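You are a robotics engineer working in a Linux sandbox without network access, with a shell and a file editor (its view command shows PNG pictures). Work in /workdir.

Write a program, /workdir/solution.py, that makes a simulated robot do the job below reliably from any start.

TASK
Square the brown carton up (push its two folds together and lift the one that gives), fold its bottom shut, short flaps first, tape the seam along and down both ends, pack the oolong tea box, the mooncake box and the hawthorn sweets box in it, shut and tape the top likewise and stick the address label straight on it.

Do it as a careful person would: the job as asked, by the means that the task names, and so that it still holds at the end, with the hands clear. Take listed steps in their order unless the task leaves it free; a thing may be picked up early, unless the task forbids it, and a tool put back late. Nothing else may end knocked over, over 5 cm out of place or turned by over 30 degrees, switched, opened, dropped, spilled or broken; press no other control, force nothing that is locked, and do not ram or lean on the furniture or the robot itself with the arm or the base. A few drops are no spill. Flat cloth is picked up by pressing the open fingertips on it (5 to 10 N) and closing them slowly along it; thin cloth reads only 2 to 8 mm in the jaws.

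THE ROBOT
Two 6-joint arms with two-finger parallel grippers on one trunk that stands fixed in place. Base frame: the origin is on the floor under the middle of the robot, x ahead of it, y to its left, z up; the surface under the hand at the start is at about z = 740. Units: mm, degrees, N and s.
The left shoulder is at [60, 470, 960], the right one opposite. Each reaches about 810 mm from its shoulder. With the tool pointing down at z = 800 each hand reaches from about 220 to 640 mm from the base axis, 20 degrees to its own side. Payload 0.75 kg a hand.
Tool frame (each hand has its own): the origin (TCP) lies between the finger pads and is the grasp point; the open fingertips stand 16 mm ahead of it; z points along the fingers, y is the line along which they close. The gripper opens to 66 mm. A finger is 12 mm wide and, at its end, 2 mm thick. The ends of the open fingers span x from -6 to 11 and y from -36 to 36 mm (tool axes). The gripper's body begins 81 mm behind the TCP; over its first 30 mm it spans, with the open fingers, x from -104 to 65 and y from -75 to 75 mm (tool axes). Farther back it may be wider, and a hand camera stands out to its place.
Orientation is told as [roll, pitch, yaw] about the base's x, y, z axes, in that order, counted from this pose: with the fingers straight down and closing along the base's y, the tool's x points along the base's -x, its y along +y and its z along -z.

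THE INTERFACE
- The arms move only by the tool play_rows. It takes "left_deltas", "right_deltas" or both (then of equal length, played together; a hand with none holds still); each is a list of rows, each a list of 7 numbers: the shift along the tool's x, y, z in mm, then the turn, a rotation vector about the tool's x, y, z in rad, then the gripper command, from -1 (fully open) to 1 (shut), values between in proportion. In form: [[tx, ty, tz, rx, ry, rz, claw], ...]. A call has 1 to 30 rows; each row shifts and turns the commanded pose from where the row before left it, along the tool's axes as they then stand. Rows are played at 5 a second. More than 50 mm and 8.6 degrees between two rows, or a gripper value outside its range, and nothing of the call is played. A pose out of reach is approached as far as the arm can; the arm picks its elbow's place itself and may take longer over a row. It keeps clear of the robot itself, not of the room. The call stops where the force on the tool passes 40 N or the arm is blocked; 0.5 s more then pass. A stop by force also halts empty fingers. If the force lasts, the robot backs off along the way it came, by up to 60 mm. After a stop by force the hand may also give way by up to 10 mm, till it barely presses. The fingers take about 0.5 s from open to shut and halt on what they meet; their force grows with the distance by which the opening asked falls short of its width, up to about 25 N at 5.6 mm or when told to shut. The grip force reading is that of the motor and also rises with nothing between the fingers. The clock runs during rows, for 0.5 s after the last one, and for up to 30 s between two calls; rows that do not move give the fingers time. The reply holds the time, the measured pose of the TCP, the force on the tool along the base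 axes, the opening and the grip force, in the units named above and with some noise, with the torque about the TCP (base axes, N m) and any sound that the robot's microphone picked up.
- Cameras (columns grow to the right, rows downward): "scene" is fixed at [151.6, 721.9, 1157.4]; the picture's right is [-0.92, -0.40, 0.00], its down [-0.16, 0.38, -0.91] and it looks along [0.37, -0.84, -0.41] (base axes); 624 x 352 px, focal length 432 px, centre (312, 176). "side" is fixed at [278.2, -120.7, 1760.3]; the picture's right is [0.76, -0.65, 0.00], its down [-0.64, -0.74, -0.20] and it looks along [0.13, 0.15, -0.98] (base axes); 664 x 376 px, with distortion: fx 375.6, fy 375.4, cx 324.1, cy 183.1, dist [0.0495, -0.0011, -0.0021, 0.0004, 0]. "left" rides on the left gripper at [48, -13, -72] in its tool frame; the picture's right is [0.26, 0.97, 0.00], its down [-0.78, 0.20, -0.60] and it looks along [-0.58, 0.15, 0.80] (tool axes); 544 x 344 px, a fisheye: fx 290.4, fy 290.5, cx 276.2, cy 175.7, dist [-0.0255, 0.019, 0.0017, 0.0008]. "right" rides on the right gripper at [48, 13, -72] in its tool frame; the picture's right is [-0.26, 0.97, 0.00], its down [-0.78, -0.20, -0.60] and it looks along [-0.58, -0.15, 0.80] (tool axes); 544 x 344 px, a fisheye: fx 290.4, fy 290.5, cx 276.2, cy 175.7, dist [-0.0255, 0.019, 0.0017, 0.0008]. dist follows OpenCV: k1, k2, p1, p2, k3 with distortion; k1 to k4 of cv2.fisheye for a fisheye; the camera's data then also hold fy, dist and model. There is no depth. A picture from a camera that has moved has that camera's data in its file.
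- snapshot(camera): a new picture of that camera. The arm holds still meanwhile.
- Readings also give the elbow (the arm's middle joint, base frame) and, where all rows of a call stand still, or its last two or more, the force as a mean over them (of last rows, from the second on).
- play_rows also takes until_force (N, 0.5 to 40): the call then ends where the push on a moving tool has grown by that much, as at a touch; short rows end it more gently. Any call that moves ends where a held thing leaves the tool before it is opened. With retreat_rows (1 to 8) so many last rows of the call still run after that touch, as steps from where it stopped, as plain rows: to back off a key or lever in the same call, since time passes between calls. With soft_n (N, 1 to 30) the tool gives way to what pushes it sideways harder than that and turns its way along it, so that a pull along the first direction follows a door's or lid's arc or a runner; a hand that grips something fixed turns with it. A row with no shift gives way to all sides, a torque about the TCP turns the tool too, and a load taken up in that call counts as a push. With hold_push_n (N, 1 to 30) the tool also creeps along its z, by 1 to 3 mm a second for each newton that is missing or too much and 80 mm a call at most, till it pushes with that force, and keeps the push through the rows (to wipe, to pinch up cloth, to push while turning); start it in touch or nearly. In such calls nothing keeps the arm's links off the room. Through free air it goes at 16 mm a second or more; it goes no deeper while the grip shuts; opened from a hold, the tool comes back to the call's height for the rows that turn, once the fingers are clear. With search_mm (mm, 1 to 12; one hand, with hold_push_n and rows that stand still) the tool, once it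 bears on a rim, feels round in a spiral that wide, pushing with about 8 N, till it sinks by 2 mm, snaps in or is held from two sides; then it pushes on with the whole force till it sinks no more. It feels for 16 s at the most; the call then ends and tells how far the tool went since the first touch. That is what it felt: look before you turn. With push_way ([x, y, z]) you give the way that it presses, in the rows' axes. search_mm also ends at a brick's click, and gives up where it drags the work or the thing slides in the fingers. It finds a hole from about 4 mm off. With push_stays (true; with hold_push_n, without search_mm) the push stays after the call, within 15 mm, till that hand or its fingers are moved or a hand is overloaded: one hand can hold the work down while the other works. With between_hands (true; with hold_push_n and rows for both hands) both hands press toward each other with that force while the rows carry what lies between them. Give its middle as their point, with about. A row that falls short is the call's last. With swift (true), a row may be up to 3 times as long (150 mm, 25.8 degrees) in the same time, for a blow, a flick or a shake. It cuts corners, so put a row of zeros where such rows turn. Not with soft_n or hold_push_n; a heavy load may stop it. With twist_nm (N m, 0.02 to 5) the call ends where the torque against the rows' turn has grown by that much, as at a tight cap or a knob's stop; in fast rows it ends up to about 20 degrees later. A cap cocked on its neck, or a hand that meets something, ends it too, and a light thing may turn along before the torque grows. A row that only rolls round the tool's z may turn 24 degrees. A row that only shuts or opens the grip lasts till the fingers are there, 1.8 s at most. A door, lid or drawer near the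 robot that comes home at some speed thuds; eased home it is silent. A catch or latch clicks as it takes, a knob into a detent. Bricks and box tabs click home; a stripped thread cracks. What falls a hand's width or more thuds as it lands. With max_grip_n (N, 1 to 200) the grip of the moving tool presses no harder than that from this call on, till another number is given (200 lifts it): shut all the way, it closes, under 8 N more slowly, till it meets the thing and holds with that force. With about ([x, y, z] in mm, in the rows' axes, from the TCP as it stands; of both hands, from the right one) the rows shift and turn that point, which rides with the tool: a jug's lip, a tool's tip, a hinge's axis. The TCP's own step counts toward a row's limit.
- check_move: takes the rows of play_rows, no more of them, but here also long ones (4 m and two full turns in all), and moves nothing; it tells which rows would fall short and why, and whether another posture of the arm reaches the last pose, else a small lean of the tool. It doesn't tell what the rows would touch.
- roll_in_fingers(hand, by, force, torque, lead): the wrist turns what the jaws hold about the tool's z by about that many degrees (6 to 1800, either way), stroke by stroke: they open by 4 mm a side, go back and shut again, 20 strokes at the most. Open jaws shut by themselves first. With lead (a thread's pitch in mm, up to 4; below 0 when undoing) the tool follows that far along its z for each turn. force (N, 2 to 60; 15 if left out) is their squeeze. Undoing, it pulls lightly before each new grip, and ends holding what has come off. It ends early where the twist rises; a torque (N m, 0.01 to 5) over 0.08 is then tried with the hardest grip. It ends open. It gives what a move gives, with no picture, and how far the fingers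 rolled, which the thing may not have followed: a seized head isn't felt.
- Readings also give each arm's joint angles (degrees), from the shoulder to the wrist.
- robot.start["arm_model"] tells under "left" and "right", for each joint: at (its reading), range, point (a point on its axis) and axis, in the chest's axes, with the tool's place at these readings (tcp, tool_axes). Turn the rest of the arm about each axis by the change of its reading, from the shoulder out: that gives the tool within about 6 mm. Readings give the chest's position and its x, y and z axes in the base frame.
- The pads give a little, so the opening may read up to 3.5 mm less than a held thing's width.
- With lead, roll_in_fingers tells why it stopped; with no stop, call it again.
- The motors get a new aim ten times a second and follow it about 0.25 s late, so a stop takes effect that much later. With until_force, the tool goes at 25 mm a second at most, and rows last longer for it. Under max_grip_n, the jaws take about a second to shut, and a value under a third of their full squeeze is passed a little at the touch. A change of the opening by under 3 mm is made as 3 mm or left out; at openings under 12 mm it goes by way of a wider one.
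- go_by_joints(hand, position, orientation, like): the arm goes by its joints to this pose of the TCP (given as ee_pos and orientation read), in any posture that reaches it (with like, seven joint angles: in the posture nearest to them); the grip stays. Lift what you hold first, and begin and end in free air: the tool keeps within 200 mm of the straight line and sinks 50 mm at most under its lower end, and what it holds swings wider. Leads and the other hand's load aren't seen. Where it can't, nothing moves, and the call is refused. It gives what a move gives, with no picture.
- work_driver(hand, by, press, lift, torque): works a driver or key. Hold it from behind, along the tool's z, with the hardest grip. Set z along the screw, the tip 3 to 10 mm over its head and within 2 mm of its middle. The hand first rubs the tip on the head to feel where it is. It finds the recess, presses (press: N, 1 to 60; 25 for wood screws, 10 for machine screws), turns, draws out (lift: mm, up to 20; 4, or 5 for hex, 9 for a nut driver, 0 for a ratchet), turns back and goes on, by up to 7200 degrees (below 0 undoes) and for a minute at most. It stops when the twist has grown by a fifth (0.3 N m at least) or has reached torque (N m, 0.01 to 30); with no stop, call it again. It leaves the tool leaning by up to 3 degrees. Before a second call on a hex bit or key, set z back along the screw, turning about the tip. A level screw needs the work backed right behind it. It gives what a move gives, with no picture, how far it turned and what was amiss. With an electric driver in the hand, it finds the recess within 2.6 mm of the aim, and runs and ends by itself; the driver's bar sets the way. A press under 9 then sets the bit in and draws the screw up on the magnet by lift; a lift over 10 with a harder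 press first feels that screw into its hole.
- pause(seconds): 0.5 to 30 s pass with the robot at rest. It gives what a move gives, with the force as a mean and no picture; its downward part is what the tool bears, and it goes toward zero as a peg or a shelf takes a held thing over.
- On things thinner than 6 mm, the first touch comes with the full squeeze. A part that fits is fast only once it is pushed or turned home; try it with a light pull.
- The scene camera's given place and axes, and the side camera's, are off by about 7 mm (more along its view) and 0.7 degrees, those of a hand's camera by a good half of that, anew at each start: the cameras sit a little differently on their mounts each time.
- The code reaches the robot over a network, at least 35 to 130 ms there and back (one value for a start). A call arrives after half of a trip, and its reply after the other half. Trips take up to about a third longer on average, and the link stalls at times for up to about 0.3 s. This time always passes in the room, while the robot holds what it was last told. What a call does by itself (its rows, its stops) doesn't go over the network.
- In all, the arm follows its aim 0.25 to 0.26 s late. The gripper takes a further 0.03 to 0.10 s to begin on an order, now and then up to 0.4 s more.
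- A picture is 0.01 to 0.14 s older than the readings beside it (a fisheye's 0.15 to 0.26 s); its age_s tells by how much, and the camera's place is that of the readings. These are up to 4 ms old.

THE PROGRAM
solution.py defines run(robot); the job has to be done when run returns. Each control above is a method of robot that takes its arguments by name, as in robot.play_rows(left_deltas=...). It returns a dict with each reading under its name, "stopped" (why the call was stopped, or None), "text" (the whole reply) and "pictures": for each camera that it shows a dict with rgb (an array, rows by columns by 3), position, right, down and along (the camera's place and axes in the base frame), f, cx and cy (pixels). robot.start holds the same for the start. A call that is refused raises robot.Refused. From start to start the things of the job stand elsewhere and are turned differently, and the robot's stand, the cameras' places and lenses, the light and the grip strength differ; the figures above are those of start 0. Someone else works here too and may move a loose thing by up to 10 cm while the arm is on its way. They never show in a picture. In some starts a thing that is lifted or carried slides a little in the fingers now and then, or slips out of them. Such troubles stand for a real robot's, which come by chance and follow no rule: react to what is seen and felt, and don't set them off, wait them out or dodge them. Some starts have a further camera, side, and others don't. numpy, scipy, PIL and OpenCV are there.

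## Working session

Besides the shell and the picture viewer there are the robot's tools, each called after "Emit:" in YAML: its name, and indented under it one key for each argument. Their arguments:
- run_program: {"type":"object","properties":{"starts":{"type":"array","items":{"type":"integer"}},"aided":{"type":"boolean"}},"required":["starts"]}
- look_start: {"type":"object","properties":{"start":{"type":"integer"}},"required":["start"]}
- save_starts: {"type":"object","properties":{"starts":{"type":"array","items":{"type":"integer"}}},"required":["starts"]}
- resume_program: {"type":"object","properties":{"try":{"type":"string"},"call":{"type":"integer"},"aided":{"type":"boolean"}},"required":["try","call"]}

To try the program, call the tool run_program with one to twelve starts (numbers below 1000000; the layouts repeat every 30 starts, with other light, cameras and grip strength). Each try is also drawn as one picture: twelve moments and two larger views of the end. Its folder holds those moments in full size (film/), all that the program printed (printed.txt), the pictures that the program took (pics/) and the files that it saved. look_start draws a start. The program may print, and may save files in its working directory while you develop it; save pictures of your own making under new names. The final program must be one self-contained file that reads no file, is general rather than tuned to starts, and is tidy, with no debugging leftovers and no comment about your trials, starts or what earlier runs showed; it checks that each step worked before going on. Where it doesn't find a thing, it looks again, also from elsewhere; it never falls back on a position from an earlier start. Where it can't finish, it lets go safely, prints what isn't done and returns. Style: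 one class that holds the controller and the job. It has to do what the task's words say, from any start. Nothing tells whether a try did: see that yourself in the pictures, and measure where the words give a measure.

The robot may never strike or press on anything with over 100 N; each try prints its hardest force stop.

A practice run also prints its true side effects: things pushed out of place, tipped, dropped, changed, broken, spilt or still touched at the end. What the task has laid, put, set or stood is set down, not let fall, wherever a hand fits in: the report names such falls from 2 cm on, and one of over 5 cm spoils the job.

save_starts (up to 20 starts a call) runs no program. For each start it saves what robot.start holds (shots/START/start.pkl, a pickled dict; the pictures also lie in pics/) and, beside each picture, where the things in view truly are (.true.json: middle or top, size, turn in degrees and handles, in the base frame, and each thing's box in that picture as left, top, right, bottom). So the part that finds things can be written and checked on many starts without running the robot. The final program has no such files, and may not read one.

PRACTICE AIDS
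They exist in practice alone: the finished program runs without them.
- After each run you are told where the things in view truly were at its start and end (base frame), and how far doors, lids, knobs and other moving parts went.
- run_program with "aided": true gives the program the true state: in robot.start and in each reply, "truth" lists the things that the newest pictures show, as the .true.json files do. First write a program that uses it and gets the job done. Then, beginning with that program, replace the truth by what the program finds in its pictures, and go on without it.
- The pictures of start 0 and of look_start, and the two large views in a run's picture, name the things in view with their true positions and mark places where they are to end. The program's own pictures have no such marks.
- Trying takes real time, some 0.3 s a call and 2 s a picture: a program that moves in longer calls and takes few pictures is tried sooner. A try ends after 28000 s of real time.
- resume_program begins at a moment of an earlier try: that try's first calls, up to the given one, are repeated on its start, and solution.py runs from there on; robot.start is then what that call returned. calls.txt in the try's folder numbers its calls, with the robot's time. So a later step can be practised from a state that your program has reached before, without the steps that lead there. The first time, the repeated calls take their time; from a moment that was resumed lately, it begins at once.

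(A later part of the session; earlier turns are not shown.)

```bash
cd /workdir; cat dev/src/50_carton.py; cat /tmp/t6.py; cat dev/wrap.py
```

```text
    # -------------------------------------------------------------------- the opened carton

    def find_carton(self, form, guesses, spread, hands=HANDS):
        """Finds the opened carton, whose shape is form(*angles), from guesses (x, y, heading, *angles)."""
        def finder(views):
            found = []
            for moved, guess in itertools.product((False, True), guesses):
                if moved:
                    guess = search_near(views, form(*guess[3:]), guess, CARTON_COLOURS)
                found.append(fit(lambda v: placed(form(*v[3:]), v), guess, (15, 15, 8, *spread), views, CARTON_COLOURS))
                if found[-1][1] > .85 or len(found) >= len(guesses) and max(entry[1] for entry in found) > .68:
                    break
            values, support = max(found, key=lambda entry: entry[1])
            return (form(*values[3:]), values) if support > .5 else None

        self.things['carton'] = self.insist(finder, 'carton', hands)
        return self.things['carton'][1]

    def find_standing(self, *flaps, near=None, hands=HANDS):
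        """Finds the standing carton. flaps are guesses of its upper flaps' angles."""
        near = self.things['carton'][1] if near is None else near
        return self.find_carton(lambda *upper: standing_carton(self.level, upper),
                                [vec(*near[:3], *upper) for upper in flaps or [near[3:]]],
                                np.full(4, .1 if flaps == (FOLDED,) else 10), hands)

    def square(self):
        """Opens the flat carton into a tube with square corners."""
        corner = 0
        for tilts in [(14, 40), (11, 35), (17, 44)] * 2:
            if corner < 8:
                self.lay_out()
                flat = self.things['carton'][1]
                pose = vec(*placed(-70 * AHEAD, flat)[:2], flat[2], 0)
            self.raise_walls(pose, *tilts)
            pushed = vec(*placed(130 * AHEAD, pose)[:2], pose[2], 90)
            pose = self.find_carton(lying_carton, [pushed, *(vec(*pose[:3], angle) for angle in (2, 25, 50))], (10,))
            corner = pose[3]
            if corner > 83:
                return
            if corner < 8:
                self.find_again('carton')
        raise RuntimeError('the carton does not stay square')

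    def raise_walls(self, pose, left_tilt, right_tilt):
        """Pushes the two folds together, swings the one that gives up, and presses it well past the square."""
        across, start = heading(pose[2]), pose[3]

        def spoke(angle):
            return across * cos(angle) + UP * sin(angle)

        def fingers(angle, gap=0, lift=0, squeeze=0, swing=0, weight=0):
            """Late in the swing the left hand pushes the lower wall on, under the fold."""
            push = swing * spoke(angle + 90) - squeeze * spoke(angle)
            slid = 140 * max(0, cos(75) - cos(angle))
            tilts = (np.interp(angle, (30, 80, 115), (left_tilt, 28, 46)),
                     np.interp(angle, (30, 60, 90, 115), (right_tilt, 45, 35, 15)))
            foot = placed(vec(slid - 100 - gap - 3 * sin(angle), 0, 12 * sin(tilts[0]) + angle / 20 + lift), pose)
            fold = placed(vec(slid + 100, 0, 3 + 5 * cos(angle) + lift), pose) + (140 + gap) * spoke(angle)
            block = -push * (1, 1, 0) + min(3, slid) * across - 3 * UP * (lift == 0)
            return {LEFT: tip_aim(foot, facing(pose[2], tilts[0]), opening(20), block, -1),
                    RIGHT: tip_aim(fold, facing(pose[2] + 180, tilts[1]), opening(20), push - UP * weight, -1)}

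        def both(*stages):
            return {hand: [stage[hand] for stage in stages] for hand in HANDS}

        def swinging(*angles):
            return both(*(fingers(angle, 0, 0, np.interp(angle, (20, 60, 90, 115), (22, 13, 9, 12)),
                                  np.interp(angle, (80, 115), (5, 8))) for angle in angles))

        def pressing(angles, weight):
            """From where the right hand is, past the square, along the arc of the fold."""
            place = self.pose(RIGHT)[0]
            first = 90 + np.degrees(np.arccos(np.clip((place[2] - TABLE - 22) / 140, .7, .95)))
            return [aim(place + 140 * (spoke(angle) - spoke(first)), push=-weight * UP) for angle in angles]

        self.travel(fingers(start, 14, 100))
        self.go(both(fingers(start, 14, 15)), rest=1)
        self.settle(*HANDS, within=2)
        self.go(both(fingers(start, 14, weight=3), fingers(start, squeeze=6, weight=3),
                     fingers(start, squeeze=22 if start < 20 else 12, weight=2)), CREEP, rest=1)
        raised = self.move(swinging(start + 6, start + 14, start + 22), CREEP, rest=1) and norm(self.lag(RIGHT)) < 22
        if raised and self.move(swinging(*np.linspace(min(start + 30, 117), 117, 10)), SLOW, rest=1):
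            self.move({RIGHT: [aim(self.pose(RIGHT)[0], push=-12 * UP)]}, CREEP)
            self.move({LEFT: [self.shifted(LEFT, rise * UP - back * across, push=NO_PUSH)
                              for rise, back in ((0, 0), (5, 30), (110, 125))]}, SLOW)
            self.move({RIGHT: pressing((134,), 12)}, CREEP, rest=1)
            self.bear({RIGHT: -14 * UP})
            self.wait(18)
            self.move({RIGHT: [*pressing((125, 112, 100), 4), aim(push=NO_PUSH)]}, CREEP)
            self.go({RIGHT: [self.shifted(RIGHT, 30 * UP + 15 * across), self.shifted(RIGHT, 70 * UP + 120 * across)]})
        else:
            self.move({hand: [self.shifted(hand, 15 * UP - 30 * SIDE[hand] * across, push=NO_PUSH),
                              self.shifted(hand, 120 * UP - 60 * SIDE[hand] * across)] for hand in HANDS}, SLOW)

    def stand_up(self, level):
        """Pinches the upper flap of the lying carton and sets the carton on its far end."""
        pose = self.things['carton'][1]
        start = vec(*placed(70 * cos(pose[3]) * AHEAD, pose)[:2], wrap(pose[2] + 180))
        skew = np.clip(55 - start[2], -18, 18)
        grip = frame(vec(sin(skew), 0, -cos(skew)), -LEFTWARD)

        def holding(tipped, lead=0, lift=0, back=0, claw=None):
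            spot = STANDING_POSE + (start - STANDING_POSE) * tipped / 90
            middle = placed(UP * (level * cos(tipped) + 73 * sin(tipped) + lift), spot)
            axes = turn(UP, spot[2]) @ turn(AHEAD, lead - tipped) @ grip
            flap = turn(UP, spot[2]) @ turn(AHEAD, -tipped) @ vec(0, -71.5, LONG_HINGE + 24)
            return aim(middle + flap - back * axes[:, 2] * (1, 1, tipped < 45), axes, claw)

        self.travel({LEFT: holding(90, 30, 90, 100, OPEN)})
        self.go({LEFT: [holding(90, 24, 12, 95), holding(90, 18, 5, 45)]})
        self.go({LEFT: [holding(90, 10, 2)]}, SLOW, rest=1)
        self.settle(LEFT, within=2)
        self.go({LEFT: [aim(claw=SHUT)]}, rest=5, max_grip_n=200)
        if self.holds(LEFT, 4, 2) and self.move({LEFT: [holding(tipped, 0, 30) for tipped in range(75, -1, -15)]}):
            self.move({LEFT: [holding(0, 2, -1)]}, CREEP, rest=1)
        self.go({LEFT: [aim(claw=opening(36))]}, rest=2)
        self.go({LEFT: [self.shifted(LEFT, -95 * self.goal[LEFT]['axes'][:, 2])]})
        self.level = level
        self.find_standing(STRAIGHT, near=STANDING_POSE)

    def at_flap(self, wall, angle, radius, gap, along=0):
        """A point gap outside an upper flap that stands at an angle, and the flap's outward normal.

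        wall is the outward direction of the flap's wall in the carton's axes.
        """
        pose = self.things['carton'][1]
        half, hinge = (100, SHORT_HINGE) if wall[0] else (70, LONG_HINGE)
        normal = wall * cos(angle) + UP * sin(angle)
        point = wall * (half - radius * sin(angle)) + UP * (self.level + hinge + radius * cos(angle))
        point = point + gap * normal + along * (LEFTWARD if wall[0] else AHEAD)
        return placed(point, pose), turn(UP, pose[2]) @ normal

    def place_carton(self, target):
        """Pinches the left flap of the standing carton and moves the carton to a pose."""
        for _ in range(4):
            pose = self.things['carton'][1]
            if norm(pose[:2] - target[:2]) < 12 and abs(pose[2] - target[2]) < 4:
                return
            axes = turn(UP, pose[2]) @ turn(AHEAD, pose[5]) @ facing(180, 0)
            place, _ = self.at_flap(LEFTWARD, pose[5], 35, 1.5)
            self.travel({LEFT: aim(place - 110 * axes[:, 2], axes, opening(50))})
            self.go({LEFT: [aim(place - 60 * axes[:, 2])]})
            self.go({LEFT: [aim(place)]}, SLOW, rest=1)
            self.go({LEFT: [aim(claw=SHUT)]}, rest=5, max_grip_n=200)
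            if self.holds(LEFT, 4, 2):
                swing = turn(UP, target[2] - pose[2])
                end = placed(0 * UP, target) + swing @ (place - placed(0 * UP, pose))
                self.move({LEFT: [aim(place + 6 * UP), aim(end + 6 * UP, swing @ axes), aim(end)]}, SLOW, rest=1)
            self.go({LEFT: [aim(claw=opening(30))]}, rest=2)
            self.go({LEFT: [self.shifted(LEFT, -90 * self.goal[LEFT]['axes'][:, 2])]})
            self.find_standing(near=vec(*target, *pose[3:]))
        raise RuntimeError('the carton does not come into place')

    def fold_short_flaps(self, hold):
        """Folds both short flaps in as far as they go and holds them there, so that they stay level."""
        angle_of = self.things['carton'][1][2]

        def finger(hand, angle, radius=50, gap=5, force=0):
            tilt = np.interp(angle, (95, 140), (25, 13))
            place, normal = self.at_flap(SIDE[hand] * AHEAD, angle, radius, gap, -20)
            axes = turn(UP, angle_of) @ turn(LEFTWARD, tilt * SIDE[hand]) @ facing(-90, 12)
            return tip_aim(place, axes, SHUT, -force * normal)

        self.travel({hand: finger(hand, 0, 130, 40) for hand in HANDS})
        self.go({hand: [finger(hand, 0, 48, 25)] for hand in HANDS})
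        self.go({hand: [finger(hand, 0, 48), *(finger(hand, angle, force=7) for angle in range(13, 144, 13))]
                 for hand in HANDS}, SLOW, rest=1)
        self.go({hand: [finger(hand, 146, force=11)] for hand in HANDS}, SLOW)
        self.wait(hold)
        self.go({hand: [finger(hand, 130), finger(hand, 105), finger(hand, 80), finger(hand, 30, 110)]
                 for hand in HANDS})

    def fold_long_flaps(self):
        """Folds both long flaps shut and leaves the right hand holding them down astride the seam."""
        pose = self.things['carton'][1]
        start = {LEFT: pose[5], RIGHT: pose[3]}
        axes = {LEFT: facing(pose[2] - 110, 45), RIGHT: facing(pose[2] + 40, 45)}

        def finger(hand, angle, radius=52, gap=0, force=0):
            gap += 8 + np.interp(angle, (-60, -20, 0), (8, 0, 0))
            place, normal = self.at_flap(SIDE[hand] * LEFTWARD, angle, radius, gap, 68)
            return tip_aim(place, axes[hand], SHUT, -force * normal)

        self.travel({hand: finger(hand, start[hand], 105, 60) for hand in HANDS})
        self.go({hand: [finger(hand, start[hand], gap=25)] for hand in HANDS})
        self.go({hand: [finger(hand, start[hand]),
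                        *(finger(hand, angle, force=max(4, angle / 10)) for angle in np.linspace(start[hand], 90, 11)[1:])]
                 for hand in HANDS}, SLOW, rest=1)
        self.bear({hand: -9 * UP for hand in HANDS})
        if max(self.pose(hand)[0][2] - finger(hand, 90)['place'][2] for hand in HANDS) > 9:
            raise RuntimeError('the long flaps do not lie flat')
        self.go({RIGHT: [self.shifted(RIGHT, 9 * UP, push=NO_PUSH), self.astride(HOLD_AT, 0, 9), aim()]}, CREEP)
        self.go({RIGHT: [self.astride(HOLD_AT, 15)]}, CREEP, rest=1)
        self.go({LEFT: [self.shifted(LEFT, 100 * UP + 60 * heading(pose[2] + 90), push=NO_PUSH)]})

    def astride(self, along, force, lift=0):
        """The waypoint of the right hand with a fingertip on each side of the seam."""
        pose = self.things['carton'][1]
        return tip_aim(placed(vec(along, 0, self.level + ON_BOTTOM + lift), pose), facing(pose[2] + 40, 45),
                       opening(60), -force * UP, 1)

    def turn_over(self):
        """Squeezes the carton between its short walls and lays it down with its open end toward the robot."""
        start = self.things['carton'][1][:3]

        def palm(hand, tipped, lift=0, gap=0, force=0):
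            spot = start + (LYING_POSE - start) * tipped / 90
            middle = placed(UP * (ON_FLAPS * cos(tipped) + 73 * sin(tipped) + lift), spot)
            body = turn(UP, spot[2]) @ turn(AHEAD, tipped)
            roll, tilt = (35, 50) if hand == LEFT else (40, 37)
            axes = body @ turn(AHEAD, -roll) @ facing(90 + 90 * SIDE[hand], tilt)
            place = middle + body @ vec((103 + gap) * SIDE[hand], 0, 15)
            return tip_aim(place, axes, OPEN, -force * SIDE[hand] * body[:, 0], -1)

        self.travel({hand: palm(hand, 0, 100, 40) for hand in HANDS})
        self.go({hand: [palm(hand, 0, 0, 15)] for hand in HANDS})
        self.go({hand: [palm(hand, 0), palm(hand, 0, force=10)] for hand in HANDS}, CREEP, rest=1)
        self.move({hand: [palm(hand, tipped, 25, force=10) for tipped in range(0, 91, 15)] for hand in HANDS}, SLOW)
        self.move({hand: [palm(hand, 90, force=10)] for hand in HANDS}, CREEP, rest=1)
        self.go({hand: [palm(hand, 90, gap=25), palm(hand, 90, 120, 50)] for hand in HANDS})
        self.find_carton(lambda corner: lying_carton(corner, FOLDED), [vec(*LYING_POSE[:2], LYING_POSE[2] - 180, 90)], (2,))
        self.stand_up(ON_BOTTOM)

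    def spread_flaps(self):
        """Bends both long flaps outward, so that a hand fits into the carton."""
        angle_of = self.things['carton'][1][2]

        def finger(hand, angle, radius=52, gap=0, force=0):
            gap += np.interp(angle, (-20, 0), (4, 9))
            place, normal = self.at_flap(SIDE[hand] * LEFTWARD, angle, radius, -gap)
            axes = facing(angle_of + 90 + 90 * SIDE[hand], 32, np.interp(angle, (-100, -40), (-18, 0)))
            return tip_aim(place, axes, SHUT, force * normal)

        self.travel({hand: finger(hand, 0, 130, 10) for hand in HANDS})
        self.go({hand: [finger(hand, 0, gap=10)] for hand in HANDS}, SLOW)
        self.go({hand: [finger(hand, 0), *(finger(hand, angle, force=9) for angle in range(-12, -121, -12))]
                 for hand in HANDS}, SLOW, rest=1)
        self.wait(5)
        self.go({hand: [finger(hand, -100), finger(hand, -75), finger(hand, -50), finger(hand, -35, 130)]
                 for hand in HANDS})
        self.find_standing((-55, 0, -55, 0))

import sys; sys.path.insert(0,'/workdir/dev')
from job import *
np.set_printoptions(precision=0,suppress=True,linewidth=170)
def grip(hand,start,FL,carried,rolled,lift,gap,sense,END=None):
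    spot=start+(FL-start)*carried
    if END is not None: spot=spot+(END-FL)*max(0,rolled-90)/90
    height=np.interp(rolled,(0,180),(ON_FLAPS-25,ON_BOTTOM+25))+lift
    if hand==LEFT:
        tilt=np.interp(rolled+60*carried,(0,240),(45,128)); axes=turn(UP,spot[2])@turn(LEFTWARD,sense*rolled)@facing(-90,tilt); gap+=6*abs(cos(tilt))
    else: axes=facing(90+spot[2]/8,52); gap+=4
    return tip_aim(placed(vec(0,SIDE[hand]*(73+gap),height),spot),axes)
def run(start,FL,sense,END=None,pr=False):
    res=[]
    for hand in HANDS:
        Q=[];low=99;over=-99
        for c,r,l,g in [(0,0,100,40),(0,0,0,20),(0,0,0,0),(.5,0,30,0),(1,0,60,0)]+[(1,r,65,0) for r in range(15,181,15)]+[(1,180,0,0),(1,180,0,20),(1,180,130,40)]:
            w=grip(hand,start,FL,c,r,l,g,sense,END); Q.append(inverse(hand,w['place'],w['axes'],Q[-1] if Q else None))
            X=w['place']+hand_points(66 if hand==LEFT else 0)@w['axes'].T; low=min(low,(X[:,2]-TABLE).min(),np.maximum(X[:,0]-192,X[:,2]-TABLE-95).min())
            if c==0 and l==0 and g==0:
                L=(X-placed(0*UP,start))@turn(UP,start[2]); m=(L[:,2]<185)&(np.arange(len(L))>7); over=(73-np.abs(L[m,1])).max()
        Q=np.array(Q); res.append((round(min(map(joint_margin,Q))),round(np.abs(Q[:,4]).min()),round(low),round(over)))
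        if pr: print(Q)
    return res
if __name__=='__main__':
  for sense in(1,-1):
    for FL in (vec(385,20,0),vec(385,20,12),vec(390,20,20)): print(sense,FL,[run(WORK_POSE+d,FL,sense) for d in((0,0,0),(15,15,5),(-15,-15,-5))])
  run(WORK_POSE,vec(385,20,10),int(sys.argv[1]),pr=True)
"""dev wrapper: state saving for resume, truth, pictures"""
import sys,os,pickle,glob,time,traceback; sys.path.insert(0,'/workdir/dev')
import job; from job import *
np.set_printoptions(precision=1,suppress=True,linewidth=170)
class Spy:
    def __init__(s,robot): s.r=robot; s.start=robot.start; s.Refused=robot.Refused; s.n=0; s.truth={}; s.last=robot.start; s.note(robot.start)
    def note(s,r):
        for t in r.get('truth',[]): s.truth[t['name']]=t
        if 'left_ee_pos' in r: s.last=r
    def __getattr__(s,k):
        def call(**kw):
            r=getattr(s.r,k)(**kw); s.n+=1; s.note(r)
            if k!='snapshot':
                odd=[l[:200] for l in r['text'].split('\n') if l and not l.startswith(('left_','right_','clock','chest','left joints','right joints','stops so far'))]
                if odd: print('   !!#%d'%s.n,odd)
            return r
        return call
def key(r): return np.r_[r['clock']*8,np.array(r['left_ee_pos'])+r['right_ee_pos'],r['left_joint angles']]
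def begin(robot,cls=Packer):
    spy=Spy(robot); P=cls(spy); P.done=0
    if robot.start['clock']>0:
        fs=sorted(glob.glob('/workdir/dev/st2/*.key'),key=os.path.getmtime,reverse=True)
        f=min(fs,key=lambda f:np.abs(np.loadtxt(f)-key(robot.start)).sum().round()); st=pickle.load(open(f[:-4]+'.pkl','rb'))
        spy.n,spy.truth=st.pop('_n'),st.pop('_truth'); P.__dict__.update(st); P.reading=robot.start
    return P
def mark(P,tag=''):
    if getattr(P,'dry',False): return
    P.wait(.5); os.makedirs('/workdir/dev/st2',exist_ok=True); f='/workdir/dev/st2/%d_%d'%(time.time()*100,P.robot.n)
    st={k:v for k,v in P.__dict__.items() if k not in('robot',) and not callable(v)}; st['reading']={k:v for k,v in P.reading.items() if k not in('pictures',)}
    pickle.dump(dict(st,_n=P.robot.n,_truth=P.robot.truth),open(f+'.pkl','wb')); np.savetxt(f+'.key',key(P.reading))
    print('== call %d t=%.0f %s'%(P.robot.n,P.reading['clock'],tag))
def show(P,tag='',hs=HANDS):
    f=lambda v:' '.join('%.0f'%x for x in v)
    print('  #%d'%P.robot.n,tag,' || '.join('%s %s lag %s F %s w %.1f'%(h[0],f(P.pose(h)[0]),f(P.lag(h)),f(P.reading.get(h+'_mean force',P.reading[h+'_wrist_force'])),P.width(h)) for h in hs))
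def ang(P):
    if not P.robot.truth: return
    T=P.robot.truth; c=T.get('brown carton',{})
    print('      T',c.get('centre'),c.get('yaw'),c.get('tilt'),' '.join(''.join(w[0] if w!='back' else 'k' for w in n.split()[2:] if w!='flap')+'=%d'%t['now'] for n,t in sorted(T.items()) if 'now' in t))
def tell(P,*keys):
    for n,t in P.robot.truth.items():
        if any(k in n for k in keys) and 'goal' not in n: print('      T',n.replace('brown carton ',''),t.get('centre',t.get('top')),*[f'{k}={t[k]}' for k in('yaw','tilt','now','foot_top_z') if k in t])
def trueflat(P):
    from pnp import truepose
    v=truepose(P.robot.truth); return vec(*(v[:2]+70*heading(v[2])[:2]),v[2])
def draw(views,shape,colours=None,name=None,cols=4,w=460):
    ims=[]
    for v in views:
        im=cv2.resize(v['rgb'][...,::-1],None,fx=2,fy=2)
        for s in (shape if isinstance(shape,list) else [shape]):
            for u in outline(v,s)[1]: cv2.circle(im,tuple(np.int32((u+.25)*2*16)),24,(255,0,255),-1,cv2.LINE_AA,4)
        ims.append(cv2.resize(im,(w,w*344//544),interpolation=cv2.INTER_AREA))
    ims+=[ims[0]*0]*(-len(ims)%cols); cv2.imwrite(name,np.vstack([np.hstack(ims[i:i+cols]) for i in range(0,len(ims),cols)]))
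PAL=np.array([(150,200,150),(60,100,150),(0,140,255),(0,255,255),(0,0,255),(0,130,0),(128,128,128),(0,0,0),(255,255,255)],np.uint8)
def crops(views,shape,name,size=220,cols=6,classes=True,pad=20):
    ims=[]
    for v in views:
        px=project(v,shape.reshape(-1,3)); c=(px.max(0)+px.min(0))/2; r=np.ptp(px,axis=0).max()/2+pad
        if not(0<c[0]<v['rgb'].shape[1] and 0<c[1]<v['rgb'].shape[0]): continue
        k=size/(2*r); M=np.array([[k,0,size/2-k*c[0]],[0,k,size/2-k*c[1]]])
        for src in (v['rgb'][...,::-1],PAL[v['colour']])[:1+classes]:
            im=cv2.warpAffine(src,M,(size,size))
            for u in outline(v,shape)[1]: cv2.circle(im,tuple(np.int32((M@np.r_[u,1])*16)),20,(255,0,255),-1,cv2.LINE_AA,4)
            ims.append(im)
    ims+=[ims[0]*0]*(-len(ims)%cols); cv2.imwrite(name,np.vstack([np.hstack(ims[i:i+cols]) for i in range(0,len(ims),cols)]))
def trace(P,moves=True,fits=True):
    """prints after each move and fit"""
    real=job.fit; mv=P.move
    def f(*a,**k):
        r=real(*a,**k)
        if len(r[0])<10: print('    fit',sys._getframe(1).f_code.co_qualname.split('.')[1],r[0],'%.2f'%r[1])
        else: print('    calib %.2f'%r[1])
        return r
    if fits: job.fit=f
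    def m(paths,*a,**k):
        r=mv(paths,*a,**k); fr=sys._getframe(1)
        while fr.f_code.co_name in('go','settle','bear','travel'): name=fr.f_code.co_name; fr=fr.f_back
        if P.verbose and (P.verbose is True or fr.f_code.co_name in P.verbose): show(P,'%s:%d'%(fr.f_code.co_name[:12],fr.f_lineno),list(paths)); P.extra()
        return r
    P.move=m; P.verbose=moves; P.extra=lambda:ang(P)
    lk=P.look
    def look(*c):
        V=lk(*c); P.__dict__.setdefault('_n_looks',0); pickle.dump([{k:v for k,v in w.items() if k not in('light',)} for w in V],open('views%03d.pkl'%P.robot.n,'wb')); return V
    P.look=look
def loadviews(f):
    V=pickle.load(open(f,'rb'))
    for v in V: sort_colours(v,None)
    return V
def steps(P,*S):
    for name,f in S:
        if name=='lay': P.lay_out(); P.lay_out=lambda:0; mark(P,name); continue
        try: f()
        except Exception as e: print('FAIL',name,repr(e),[x.lineno for x in traceback.extract_tb(sys.exc_info()[2])][1:]); return False
        mark(P,name); ang(P)
    return True
_ang=ang
def ang(P):
    T=P.robot.truth; c=T.get('brown carton')
    if c: print('      T %d %d %d y%d t%d'%(*c['centre'],c['yaw'],c.get('tilt',0)),' '.join(''.join(w[0] if w!='back' else 'k' for w in n.split()[2:] if w!='flap')+'=%d'%t['now'] for n,t in sorted(T.items()) if 'now' in t and abs(t['now'])>2 and not n.endswith(('back wall','right wall'))))
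def gun(P):
    t=P.robot.truth.get('red tape gun')
    if t: print('      T gun %d %d %d y%d t%d'%(*t['centre'],t['yaw'],t.get('tilt',0)),end='')
    if P.gun_grip is not None:
        p,Q=P.pose(LEFT); m=p+Q@P.gun_grip[0]; r=p+Q@(P.gun_grip[0]+P.gun_grip[1]@GUN_ROLLER); c=P.things['carton'][1]
        print(' model-true',(m-t['centre']).round(),'roller',((r-placed(UP*(P.level+ON_BOTTOM),c))@turn(UP,c[2])).round(),end='')
    print()
def gun(P):
    t=P.robot.truth.get('red tape gun'); c=P.robot.truth.get('brown carton')
    if not t: return
    s='      T gun '
    if P.gun_grip is not None and c:
        p,Q=P.pose(LEFT); m=p+Q@P.gun_grip[0]; G=Q@P.gun_grip[1]
        h=vec(*t['handles'][0])-t['centre']; hm=G@vec(-93.7,-19,0); Gt=turn(np.cross(unit(hm),unit(h)),57.3)@G
        R=turn(UP,P.things['carton'][1][2]); a=P.things['carton'][1][2]; a=a+wrap(c['yaw']-a,180); Rt=turn(UP,a)
        side=np.sign((vec(*c['centre'])-placed(0*UP,P.things['carton'][1]))@R[:,1]); mid=vec(*c['centre'])-71.5*side*Rt[:,1]+UP*54
        s+='true-model %s rot %s roller %s true %s'%(((t['centre']-m)@G).round(),(turn_of(G.T@Gt))[1:].round(),P.roller().round(),((t['centre']+Gt@GUN_ROLLER-mid)@Rt).round())
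    else: s+='%d %d %d y%d t%d'%(*t['centre'],t['yaw'],t.get('tilt',0))
    print(s)
def strip(views,pose,level,name,extra=()):
    """the seam unrolled, one row a view"""
    u,a=np.meshgrid(np.arange(-205,205,.4),np.arange(60,-60,-.8))
    pts=placed(np.dstack([np.clip(u,-103,103),a,level+ON_BOTTOM-np.maximum(0,np.abs(u)-103)]),pose); rows=[]
    for v in views:
        px=project(v,pts).astype(np.float32); im=cv2.remap(v['rgb'][...,::-1],px[...,0],px[...,1],cv2.INTER_CUBIC)
        e=(v['eye']-placed(0*UP,pose))@heading(pose[2]); im[(np.abs(u)>103)&(e*np.sign(u)<110)]=0
        for x in(-153,-103,103,153): cv2.line(im,(int((x+205)/.4),0),(int((x+205)/.4),15),(255,0,255))
        cv2.putText(im,v['camera'],(5,30),0,.5,(255,255,255)); rows.append(im)
    cv2.imwrite(name,np.vstack(rows))
def fine(P,names,per=1,pics=False):
    """plays the waypoints of these methods one by one, with prints"""
    mv=P.move; P._shots=[]
    def split(paths,speed=BRISK,rest=0,**k):
        a=(speed,); k['rest']=rest
        stack=[f.name for f in traceback.extract_stack()]
        if not set(stack)&set(names) or set(stack)&{'travel','insist'}: return mv(paths,*a,**k)
        n=len(next(iter(paths.values())))
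        for i in range(0,n,per):
            r=mv({h:w[i:i+per] for h,w in paths.items()},*a,**(k if i+per>=n else {**k,'rest':0})); show(P,'',list(paths)); ang(P)
            if pics: P._shots.append([P.robot.snapshot(camera=c)['pictures'][c]['rgb'] for c in pics])
            if not r: return False
        return True
    P.move=split
def sheet(P,name,w=320,cols=4):
    ims=[cv2.resize(im[...,::-1],(w,w*9//16),interpolation=cv2.INTER_AREA) for s in P._shots for im in s]
    ims+=[ims[0]*0]*(-len(ims)%cols); cv2.imwrite(name,np.vstack([np.hstack(ims[i:i+cols]) for i in range(0,len(ims),cols)]))
```

```bash
cd /workdir; cat dev/src/60_tape.py dev/src/70_pack.py dev/src/80_label.py; cat dev/pre.py; cat dev/p.sh; cat solution.py
```

```text
    # --------------------------------------------------------------------------------- tape

    def gun_grasp(self, pose, droop=0, lift=0):
        """The waypoint on the handle of the gun that lies at a pose, or that droops onto its roller there."""
        reach = GUN_ROLLER[0] - GUN_HOLD[0]
        shift = vec(reach * (1 - cos(droop)) + 29 * sin(droop), 0, reach * sin(droop) - 29 * (1 - cos(droop)) + lift)
        place = placed(GUN_MIDDLE + GUN_HOLD + shift, pose)
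        roll = inverse(LEFT, place, facing(pose[2] + 180, 0))[5]
        return aim(place, facing(pose[2] + 180 + np.clip(roll, -171, 171) - roll, 0))

    def seat_gun(self, values):
        """The gun's place and axes in the tool frame, when shifted and turned by values in the fingers."""
        taken = facing(180, 0).T
        seat = taken @ turn(LEFTWARD, GUN_DROOP) @ turn(values[3:])
        return taken @ (GUN_PIVOT - GUN_HOLD) + seat @ (values[:3] - GUN_PIVOT), seat

    def hold_gun(self, values):
        offset, seat = self.gun_grip = self.seat_gun(values)
        self.contact[LEFT] = offset + seat @ GUN_ROLLER

    def take_gun(self):
        """Takes the gun by its handle with the left hand.

        The grip is light till the handle has risen, so that the gun comes to hang more in line with the fingers.
        """
        for _ in range(5):
            self.find_again('gun', (LEFT,))
            pose = self.things['gun'][1]
            self.travel({LEFT: {**self.gun_grasp(pose, 0, 130), 'claw': opening(46)}}, rest=2)
            seen, support = fit(lambda v: placed(GUN_RED + GUN_MIDDLE, v), pose, (5, 10, 4), self.look(LEFT), (RED,))
            if support < .5 or norm(seen - pose) > 15:
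                continue
            self.gun_home = seen if self.gun_home is None else self.gun_home
            self.go({LEFT: [self.gun_grasp(seen, 0, 45)]}, rest=1)
            self.settle(LEFT)
            if self.move({LEFT: [self.gun_grasp(seen)]}, CREEP, rest=1) and self.lag(LEFT)[2] < 6:
                self.settle(LEFT)
                self.move({LEFT: [aim(claw=SHUT)]}, rest=5, max_grip_n=12)
                self.move({LEFT: [{**self.gun_grasp(seen, droop), 'push': 3 * UP}
                                  for droop in np.linspace(0, GUN_DROOP, 5)[1:]]}, SLOW, rest=1)
                self.move({LEFT: [aim()]}, rest=3, max_grip_n=200)
                self.hold_gun(np.zeros(6))
                lifted = self.shifted(LEFT, 190 * UP - 60 * AHEAD, push=NO_PUSH)
                if self.holds(LEFT, HANDLE_WIDTH, 7) and self.move({LEFT: [lifted]}):
                    return
            self.contact[LEFT], self.gun_grip = FINGERTIPS, None
            self.move({LEFT: [aim(claw=opening(46), push=NO_PUSH), aim(), self.shifted(LEFT, HOVER * UP)]}, SLOW)
        raise RuntimeError('the tape gun cannot be taken')

    def gun_aim(self, roller, axes, push=NO_PUSH):
        """The waypoint that has the roller's middle at a place and the gun along these axes."""
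        tool = axes @ self.gun_grip[1].T
        return aim(roller - tool @ self.contact[LEFT], tool, push=push)

    def gauge_gun(self):
        """Shows the gun's hub aslant to the scene camera, to measure how the gun sits in the fingers."""
        self.travel({LEFT: self.gun_aim(vec(340, 240, TABLE + 170), turn(UP, 75) @ gun_axes(0))}, rest=2)
        place, axes = self.pose(LEFT)

        def shape_of(values):
            offset, seat = self.seat_gun(values)
            return place + (offset + GUN_HUB @ seat.T) @ axes.T

        values, support = fit(shape_of, np.zeros(6), (4, 2, 4, 2, 4, .5), self.look('scene'), (RED,), (40, 20, 8, 3))
        if support > .5:
            self.hold_gun(values * (1, 0, 1, 0, 1, 0))

    def rolling(self, along, height, lean, aside=0, forward=0, down=0):
        """The waypoint that has the roller's middle at a place by the seam, and pushes it along the seam and down."""
        pose = self.things['carton'][1]
        body = turn(UP, pose[2])
        roller = placed(vec(along, aside, self.level + ON_BOTTOM + height), pose)
        return self.gun_aim(roller, body @ gun_axes(lean), body @ vec(forward, 0, -down))

    def lay_tape(self):
        """Rolls one strip up the near end, along the seam and down the far end, and tears it off.

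        On the ends the roller's load prises the fingers apart, by which the gun swings back in them.
        """
        end, top = 103 + ROLLER_RADIUS, ROLLER_RADIUS
        self.gauge_gun()
        width, rips = self.width(LEFT), self.rips
        self.travel({LEFT: self.rolling(-50, 35, 0, 130)})
        self.go({LEFT: [self.rolling(-132, 30, 0, 70), self.rolling(-132, 0, -3, 30)]})
        for force in END_PRESS + vec(0, 4, 8):
            self.go({LEFT: [self.rolling(-132, -10, -5), self.rolling(-132, -TAPE_DROP, -5)]}, rest=1)
            self.go({LEFT: [self.rolling(-end, -TAPE_DROP, -5, forward=force)]}, CREEP, rest=1)
            self.go({LEFT: [self.rolling(-end, -10, -5, forward=force), self.rolling(-end, -6, -5, forward=5)]}, CREEP)
            if self.rips > rips:
                break
        for along in (-88, -72, -56):
            self.go({LEFT: [self.rolling(-end, 24, -5, forward=5)]}, CREEP)
            along += 12 * np.clip(self.width(LEFT) - width, 0, 2.5)
            self.go({LEFT: [self.rolling(along, 22, -3), self.rolling(along, top, -3, down=TOP_PRESS)]}, CREEP, rest=1)
            if self.lag(LEFT)[2] > -18:
                break
        self.go({RIGHT: [self.astride(HOLD_AT, 0, 20), self.shifted(RIGHT, vec(0, -150, 70), push=NO_PUSH)]})
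        self.go({LEFT: [self.rolling(60, top, 5, down=TOP_PRESS)]}, CREEP)
        self.hold_down(-70)
        self.go({LEFT: [self.rolling(75, top, 30, down=10), self.rolling(90, top, 50, down=9),
                        self.rolling(125, top, 58, down=9), self.rolling(125, -16, 65),
                        self.rolling(end, -16, 68, forward=-END_PRESS),
                        self.rolling(end, -TAPE_DROP, 72, forward=-END_PRESS)]}, CREEP, rest=1)
        self.go({LEFT: [self.rolling(135, 8 - TAPE_DROP, 60), self.rolling(205, 30 - TAPE_DROP, 40)]}, SLOW)
        self.go({LEFT: [self.rolling(190, 40, 25)], RIGHT: [self.astride(-70, 0, 90)]})

    def hold_down(self, along):
        """Brings the right hand from nearby onto the shut flaps."""
        self.go({RIGHT: [self.astride(along, 0, 40), self.astride(along, 0, 15)]})
        self.go({RIGHT: [self.astride(along, 0), self.astride(along, 15)]}, CREEP)

    def return_gun(self):
        """Lays the gun down where it lay, roller first."""
        hanging = self.gun_grasp(self.gun_home, GUN_DROOP, 35)
        self.travel({LEFT: {**hanging, 'place': hanging['place'] + 155 * UP - 60 * AHEAD}})
        self.go({LEFT: [hanging]}, rest=1)
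        self.contact[LEFT], self.gun_grip = FINGERTIPS, None
        self.move({LEFT: [{**self.gun_grasp(self.gun_home, GUN_DROOP), 'push': 3 * UP}]}, CREEP)
        self.move({LEFT: [{**self.gun_grasp(self.gun_home, droop), 'push': UP}
                          for droop in np.linspace(GUN_DROOP, 1, 5)]}, SLOW, max_grip_n=12)
        self.release(LEFT, HANDLE_WIDTH + 13, HOVER)

    def is_taped(self):
        """Whether the seam and 50 mm of each end are more orange than the card beside them."""
        pose = self.things['carton'][1]
        stations = np.r_[-151:-120:15, -80:81:20, 121:152:15]
        runs, asides = np.meshgrid(stations, (-50, -42, -10, 0, 10, 42, 50), indexing='ij')
        heights = self.level + ON_BOTTOM - np.maximum(0, np.abs(runs) - 103)
        points = placed(np.dstack([np.clip(runs, -103, 103), asides, heights]), pose)
        normals = np.where(np.abs(stations)[:, None] > 103, np.outer(np.sign(stations), heading(pose[2])), UP)
        best = np.zeros(len(stations))
        for post in [REST, *ELSEWHERE]:
            for view in self.look_from(post):
                pixels = project(view, points)
                tint = np.log(lookup(view['light'][..., 0] / view['light'][..., 2], pixels, np.nan, order=1))
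                sight = view['eye'] - points[:, 3]
                shown = (sight * normals).sum(1) > .15 * norm(sight)
                shown &= np.isin(lookup(view['colour'], pixels, UNSEEN), (CARD, TAPE, YELLOW, DARK)).all(1)
                excess = np.median(tint[:, 2:5], 1) - np.median(tint[:, [0, 1, 5, 6]], 1)
                best = np.fmax(best, np.where(shown, excess, 0))
            self.tape_seen = best
            if best.min() > .14:
                return True
        return False

    def shut_flaps(self):
        """Folds whatever flaps stand open, and leaves the right hand holding them down."""
        pose = self.things['carton'][1]
        if min(pose[3], pose[5]) > 80:
            self.travel({RIGHT: self.astride(HOLD_AT, 0, 90)})
            return self.hold_down(HOLD_AT)
        self.place_carton(WORK_POSE)
        for hold in (20, 30, 30, None):
            pose = self.things['carton'][1]
            if min(pose[4], pose[6]) > 75:
                break
            if hold is None:
                raise RuntimeError('the short flaps do not stay down')
            self.fold_short_flaps(hold)
            self.find_standing(*((pose[3], far, pose[5], near) for far, near in [(86, 86), (0, 86), (86, 0), (0, 0)]))
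        self.fold_long_flaps()
        self.find_standing(FOLDED, hands=(LEFT,))

    def seal(self):
        """Folds the open end of the standing carton shut and tapes it."""
        self.shut_flaps()
        self.take_gun()
        self.lay_tape()
        self.return_gun()
        self.find_standing(FOLDED)
        if not self.is_taped():
            raise RuntimeError('the tape does not cover the seam and both ends')

    # ------------------------------------------------------------------------------ packing

    def packing_grip(self, name):
        """An upright grip on the middle of a box that lies flat, with the box moved first if it has none."""
        for _ in range(6):
            self.find_again(name)
            for grip in self.box_grips(name, (PACKING_TILT,)):
                if abs(grip[1][0]) < 1:
                    return grip
            self.shift_box(name, norm(PLAN - PACKING_POSE[RIGHT][:2]) < 250)
        raise RuntimeError(f'there is no way to take the {name}')

    def find_packed(self, name, views):
        """Where views show a box inside the carton, in the carton's frame, or None."""
        colour, size = BOXES[name]
        floor = FLOOR + PACKED_AT[name][1]
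        spots = corners(np.arange(-95, 96, 5), np.arange(-65, 66, 5), (floor + size[2],))
        points = placed(spots, self.things['carton'][1])
        seen = max((lookup(view['colour'], project(view, points), UNSEEN) == colour for view in views), key=np.sum)
        return spots[seen].mean(0) if 25 * seen.sum() > size[0] * size[1] / 4 else None

    def pack_box(self, name):
        """Sets a box down across the carton.

        The hand only just fits between the short flaps, so for a place off the middle it leans toward the middle.
        """
        grip = self.packing_grip(name)
        hand = grip[0]
        self.place_carton(PACKING_POSE[hand])
        pose = self.things['carton'][1]
        along, rest = PACKED_AT[name]
        _, width, height = np.ptp(self.things[name][0], axis=(0, 1))
        if rest:
            along = np.clip(np.mean([spot[0] for spot in self.packed.values()]), -8, 8)

        def inside(side, lift):
            axes = turn(UP, pose[2]) @ turn(LEFTWARD, -PACKING_ROLL * np.sign(PACKED_AT[name][0]))
            return aim(placed(vec(along, 3 * side, FLOOR + rest + height + lift), pose),
                       axes @ facing(90 * side, PACKING_TILT))

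        def roll(waypoint):
            return inverse(hand, waypoint['place'], waypoint['axes'])[5]

        taking = roll(self.gripping(grip, self.things[name][1]))
        side = min((1, -1), key=lambda side: abs(roll(inside(side, 0)) - taking) + 9 * max(0, abs(roll(inside(side, 0))) - 160))
        above = 190 - FLOOR - rest
        raised = self.gripping(grip, (*PARKING[hand], self.things[name][1][2]), 195)
        if not (self.take_box(name, grip) and self.carry(hand, raised, width) and self.carry(hand, inside(side, above), width)):
            raise RuntimeError(f'the {name} is not in the hand')
        self.go({hand: [inside(side, 95)]}, SLOW, rest=1)
        self.settle(hand)
        self.go({hand: [inside(side, 2)]}, CREEP, rest=1)
        self.release(hand, width - 2, above)
        self.packed[name] = self.insist(lambda views: self.find_packed(name, views), name)
        del self.things[name]
        self.find_standing()

    # -------------------------------------------------------------------------------- label

    def pinching(self, place, angle, tilt, claw=None):
        """A waypoint of the right hand with one finger over the other, pointing to a heading and tilted down."""
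        return aim(place, turn(UP, angle) @ turn(LEFTWARD, tilt) @ frame(AHEAD, -UP), claw)

    def take_label(self):
        """Pinches the label's free end and draws the label off its feeder."""
        self.find_again('feeder')
        pose = self.things['feeder'][1]

        def at(along, lift, claw=None):
            return self.pinching(placed(vec(along - 55, 0, 75 + lift), pose), pose[2], 16, claw)

        start = at(-45, 110)
        self.go({RIGHT: [aim(claw=opening(30))]})
        self.by_joints(RIGHT, inverse(RIGHT, start['place'], start['axes'], LABEL_POSTURE))
        self.go({RIGHT: [at(-40, 4)]}, SLOW, rest=1)
        self.settle(RIGHT)
        self.go({RIGHT: [at(0, 2)]}, CREEP, rest=1)
        self.settle(RIGHT)
        self.go({RIGHT: [aim(claw=SHUT)]}, rest=5, max_grip_n=200)
        self.go({RIGHT: [at(-40, 10), at(-100, 35)]}, CREEP)
        self.go({RIGHT: [at(-100, 140)]})

    def stick_label(self):
        """Lays the label on the carton, far end first. The left hand holds it while the right one lets go."""
        pose = self.things['carton'][1]
        top = 2 * ON_BOTTOM

        def laying(angle, lift=0):
            place = placed(vec(57 - 113 * cos(angle), LABEL_ASIDE, top + 113 * sin(angle) + lift), pose)
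            return self.pinching(place, pose[2], 24)

        def pressing(along, lift, force=0):
            return tip_aim(placed(vec(along, LABEL_ASIDE, top + lift), pose), facing(pose[2] - 90, 25), opening(0), -force * UP, 1)

        self.go({RIGHT: [laying(42, 25)]}, rest=2)
        self.settle(RIGHT, within=2)
        self.travel({LEFT: pressing(25, 130)})
        self.go({RIGHT: [laying(angle) for angle in (42, 32, 22, 14, 7)]}, CREEP, rest=1)
        self.go({LEFT: [pressing(25, 15)]})
        self.go({LEFT: [pressing(25, 0), pressing(25, 0, 12)]}, CREEP, rest=1)
        self.go({RIGHT: [aim(claw=opening(12))]}, rest=2)
        self.go({RIGHT: [self.shifted(RIGHT, 5 * UP - 60 * heading(pose[2]))]}, CREEP)
        self.go({RIGHT: [self.shifted(RIGHT, 110 * UP - 20 * heading(pose[2]))]})
        self.retire(RIGHT)
        for along in (-10, -45, 45):
            self.go({LEFT: [self.shifted(LEFT, 25 * UP, push=NO_PUSH), pressing(along, 20)]}, SLOW)
            self.go({LEFT: [pressing(along, 0), pressing(along, 0, 10)]}, CREEP, rest=2)
        self.go({LEFT: [pressing(45, 100)]})

    def label(self):
        self.take_label()
        self.stick_label()

"""kinematic check of the driver in solution.py from a marked call: pre.py CALL"""
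import sys,runpy; sys.path.insert(0,'/workdir/dev')
import wrap as W; from wrap import *
f=next(f for f in sorted(glob.glob('/workdir/dev/st2/*_%s.pkl'%sys.argv[1]),key=os.path.getmtime,reverse=True)); st=pickle.load(open(f,'rb'))
pics=pickle.load(open('/workdir/shots/7/start.pkl','rb'))['pictures']; r=dict(st['reading'],pictures=pics,stopped=None,text='')
class R:
    start=r; Refused=KeyError; n=0; truth=st.pop('_truth')
    def __getattr__(s,k): return lambda **kw:r
class D(Packer):
    dry=True; ready=False
    def joints(s,h): return s.goal[h]['q'] if s.ready else super().joints(h)
    def holds(s,*a): return True
def begin(robot):
    P=D(robot); st.pop('_n'); P.__dict__.update(st); P.reading=r; P.ready=True; job.fit=lambda f,g,*a,**k:(np.array(g,float),1.)
    P.finders=lambda:{n:(lambda V,n=n:P.things[n]) for n in P.things}; P.look=lambda *c:[]; P.is_taped=lambda *a:True; P.tape_seen=vec(0); P.find_packed=lambda n,v:vec(PACKED_AT[n][0],0,40); return P
W.begin=begin; W.show=W.ang=W.sheet=W.trace=W.fine=lambda *a,**k:None; os.chdir('/tmp')
import io,contextlib; o=io.StringIO()
with contextlib.redirect_stdout(o): runpy.run_path('/workdir/solution.py')['run'](R())
print('\n'.join(l for l in o.getvalue().split('\n') if 'FAIL' in l) or 'dry ok')
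#!/bin/bash
# compact print of the last run: p.sh [first [last]]
f=$(ls -d /workdir/runs/* | tail -1)/printed.txt; [ -n "$RUN" ] && f=$(ls -d /workdir/runs/$RUN*)/printed.txt
python3 - "$f" "${1:-0}" "${2:-9999}" <<'P'
import sys,re
L=open(sys.argv[1]).read().replace('\n      T ','  T ').split('\n'); n=0; last=[]
for l in L:
    m=re.search(r'(?:#|== call )(\d+)',l)
    if m: n=int(m.group(1))
    if '  T ' in l:
        a,*ts=l.split('  T '); l=' T '.join([a]+[t for t in ts if t not in last]); last=ts
    if l.strip() and int(sys.argv[2])<=n<=int(sys.argv[3]): print(re.sub(r'  +',' ',l.replace('-0 ','0 '))[:260])
P
import sys; sys.path.insert(0,'/workdir/dev')
from wrap import *
def run(robot):
    P=begin(robot); trace(P,False,False); self=P; P._shots=[]
    def C():
        t=P.robot.truth['brown carton']; a=t['yaw']+180; return vec(*(vec(*t['centre'])-71.5*heading(a+90))[:2],a)
    def Z(): return [P.robot.truth[k]['centre'][2] for k in('brown carton','brown carton back wall','brown carton left wall','brown carton right wall')]
    for wall,tilt,roll,claw,z,n in (('long',50,0,SHUT,10,0),('short',45,0,SHUT,-15,0),('short',45,0,SHUT,25,0),('short',45,0,OPEN,25,0),('short',45,30,OPEN,15,0)):
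      try:
        c=C(); print(wall,'tilt',tilt,'roll',roll,'claw',claw,'z',z,c)
        def w(h,lift=0,gap=0,F=0,side=0):
            out=c[2]+(90 if wall=='long' else 0)+(0 if h==LEFT else 180); half=73 if wall=='long' else 103
            ax=turn(heading(c[2]),-roll)@facing(out+180-45*(wall=='long' and h==RIGHT),tilt)
            return tip_aim(placed(UP*(ON_FLAPS+z+lift),c)+heading(out)*(half+gap)+side*heading(c[2]+(0 if wall=='long' else 90)),ax,claw,-F*heading(out),-1)
        B=lambda *a,**k:{h:[w(h,*a,**k)] for h in HANDS}
        self.travel({h:w(h,90,30) for h in HANDS}); self.go(B(0,15)); self.go(B(),CREEP); self.go(B(F=14),CREEP,rest=1); a=Z()
        self.go(B(15,F=14),CREEP,rest=2); show(P); print('   ',a,Z())
        P._shots.append([P.robot.snapshot(camera=k)['pictures'][k]['rgb'] for k in ('left','right','scene','side')])
        self.go(B(F=14),CREEP,rest=1); a=C(); self.go(B(F=14,side=15),CREEP,rest=1); print('    side',C()-a); self.go(B(F=14),CREEP,rest=1)
        self.go(B(0,15),SLOW); self.go(B(90,30))
      except Exception as e: print('FAIL',repr(e)); break
    sheet(P,'/workdir/v/s.png',cols=4)
    print('\n'*3000)
```

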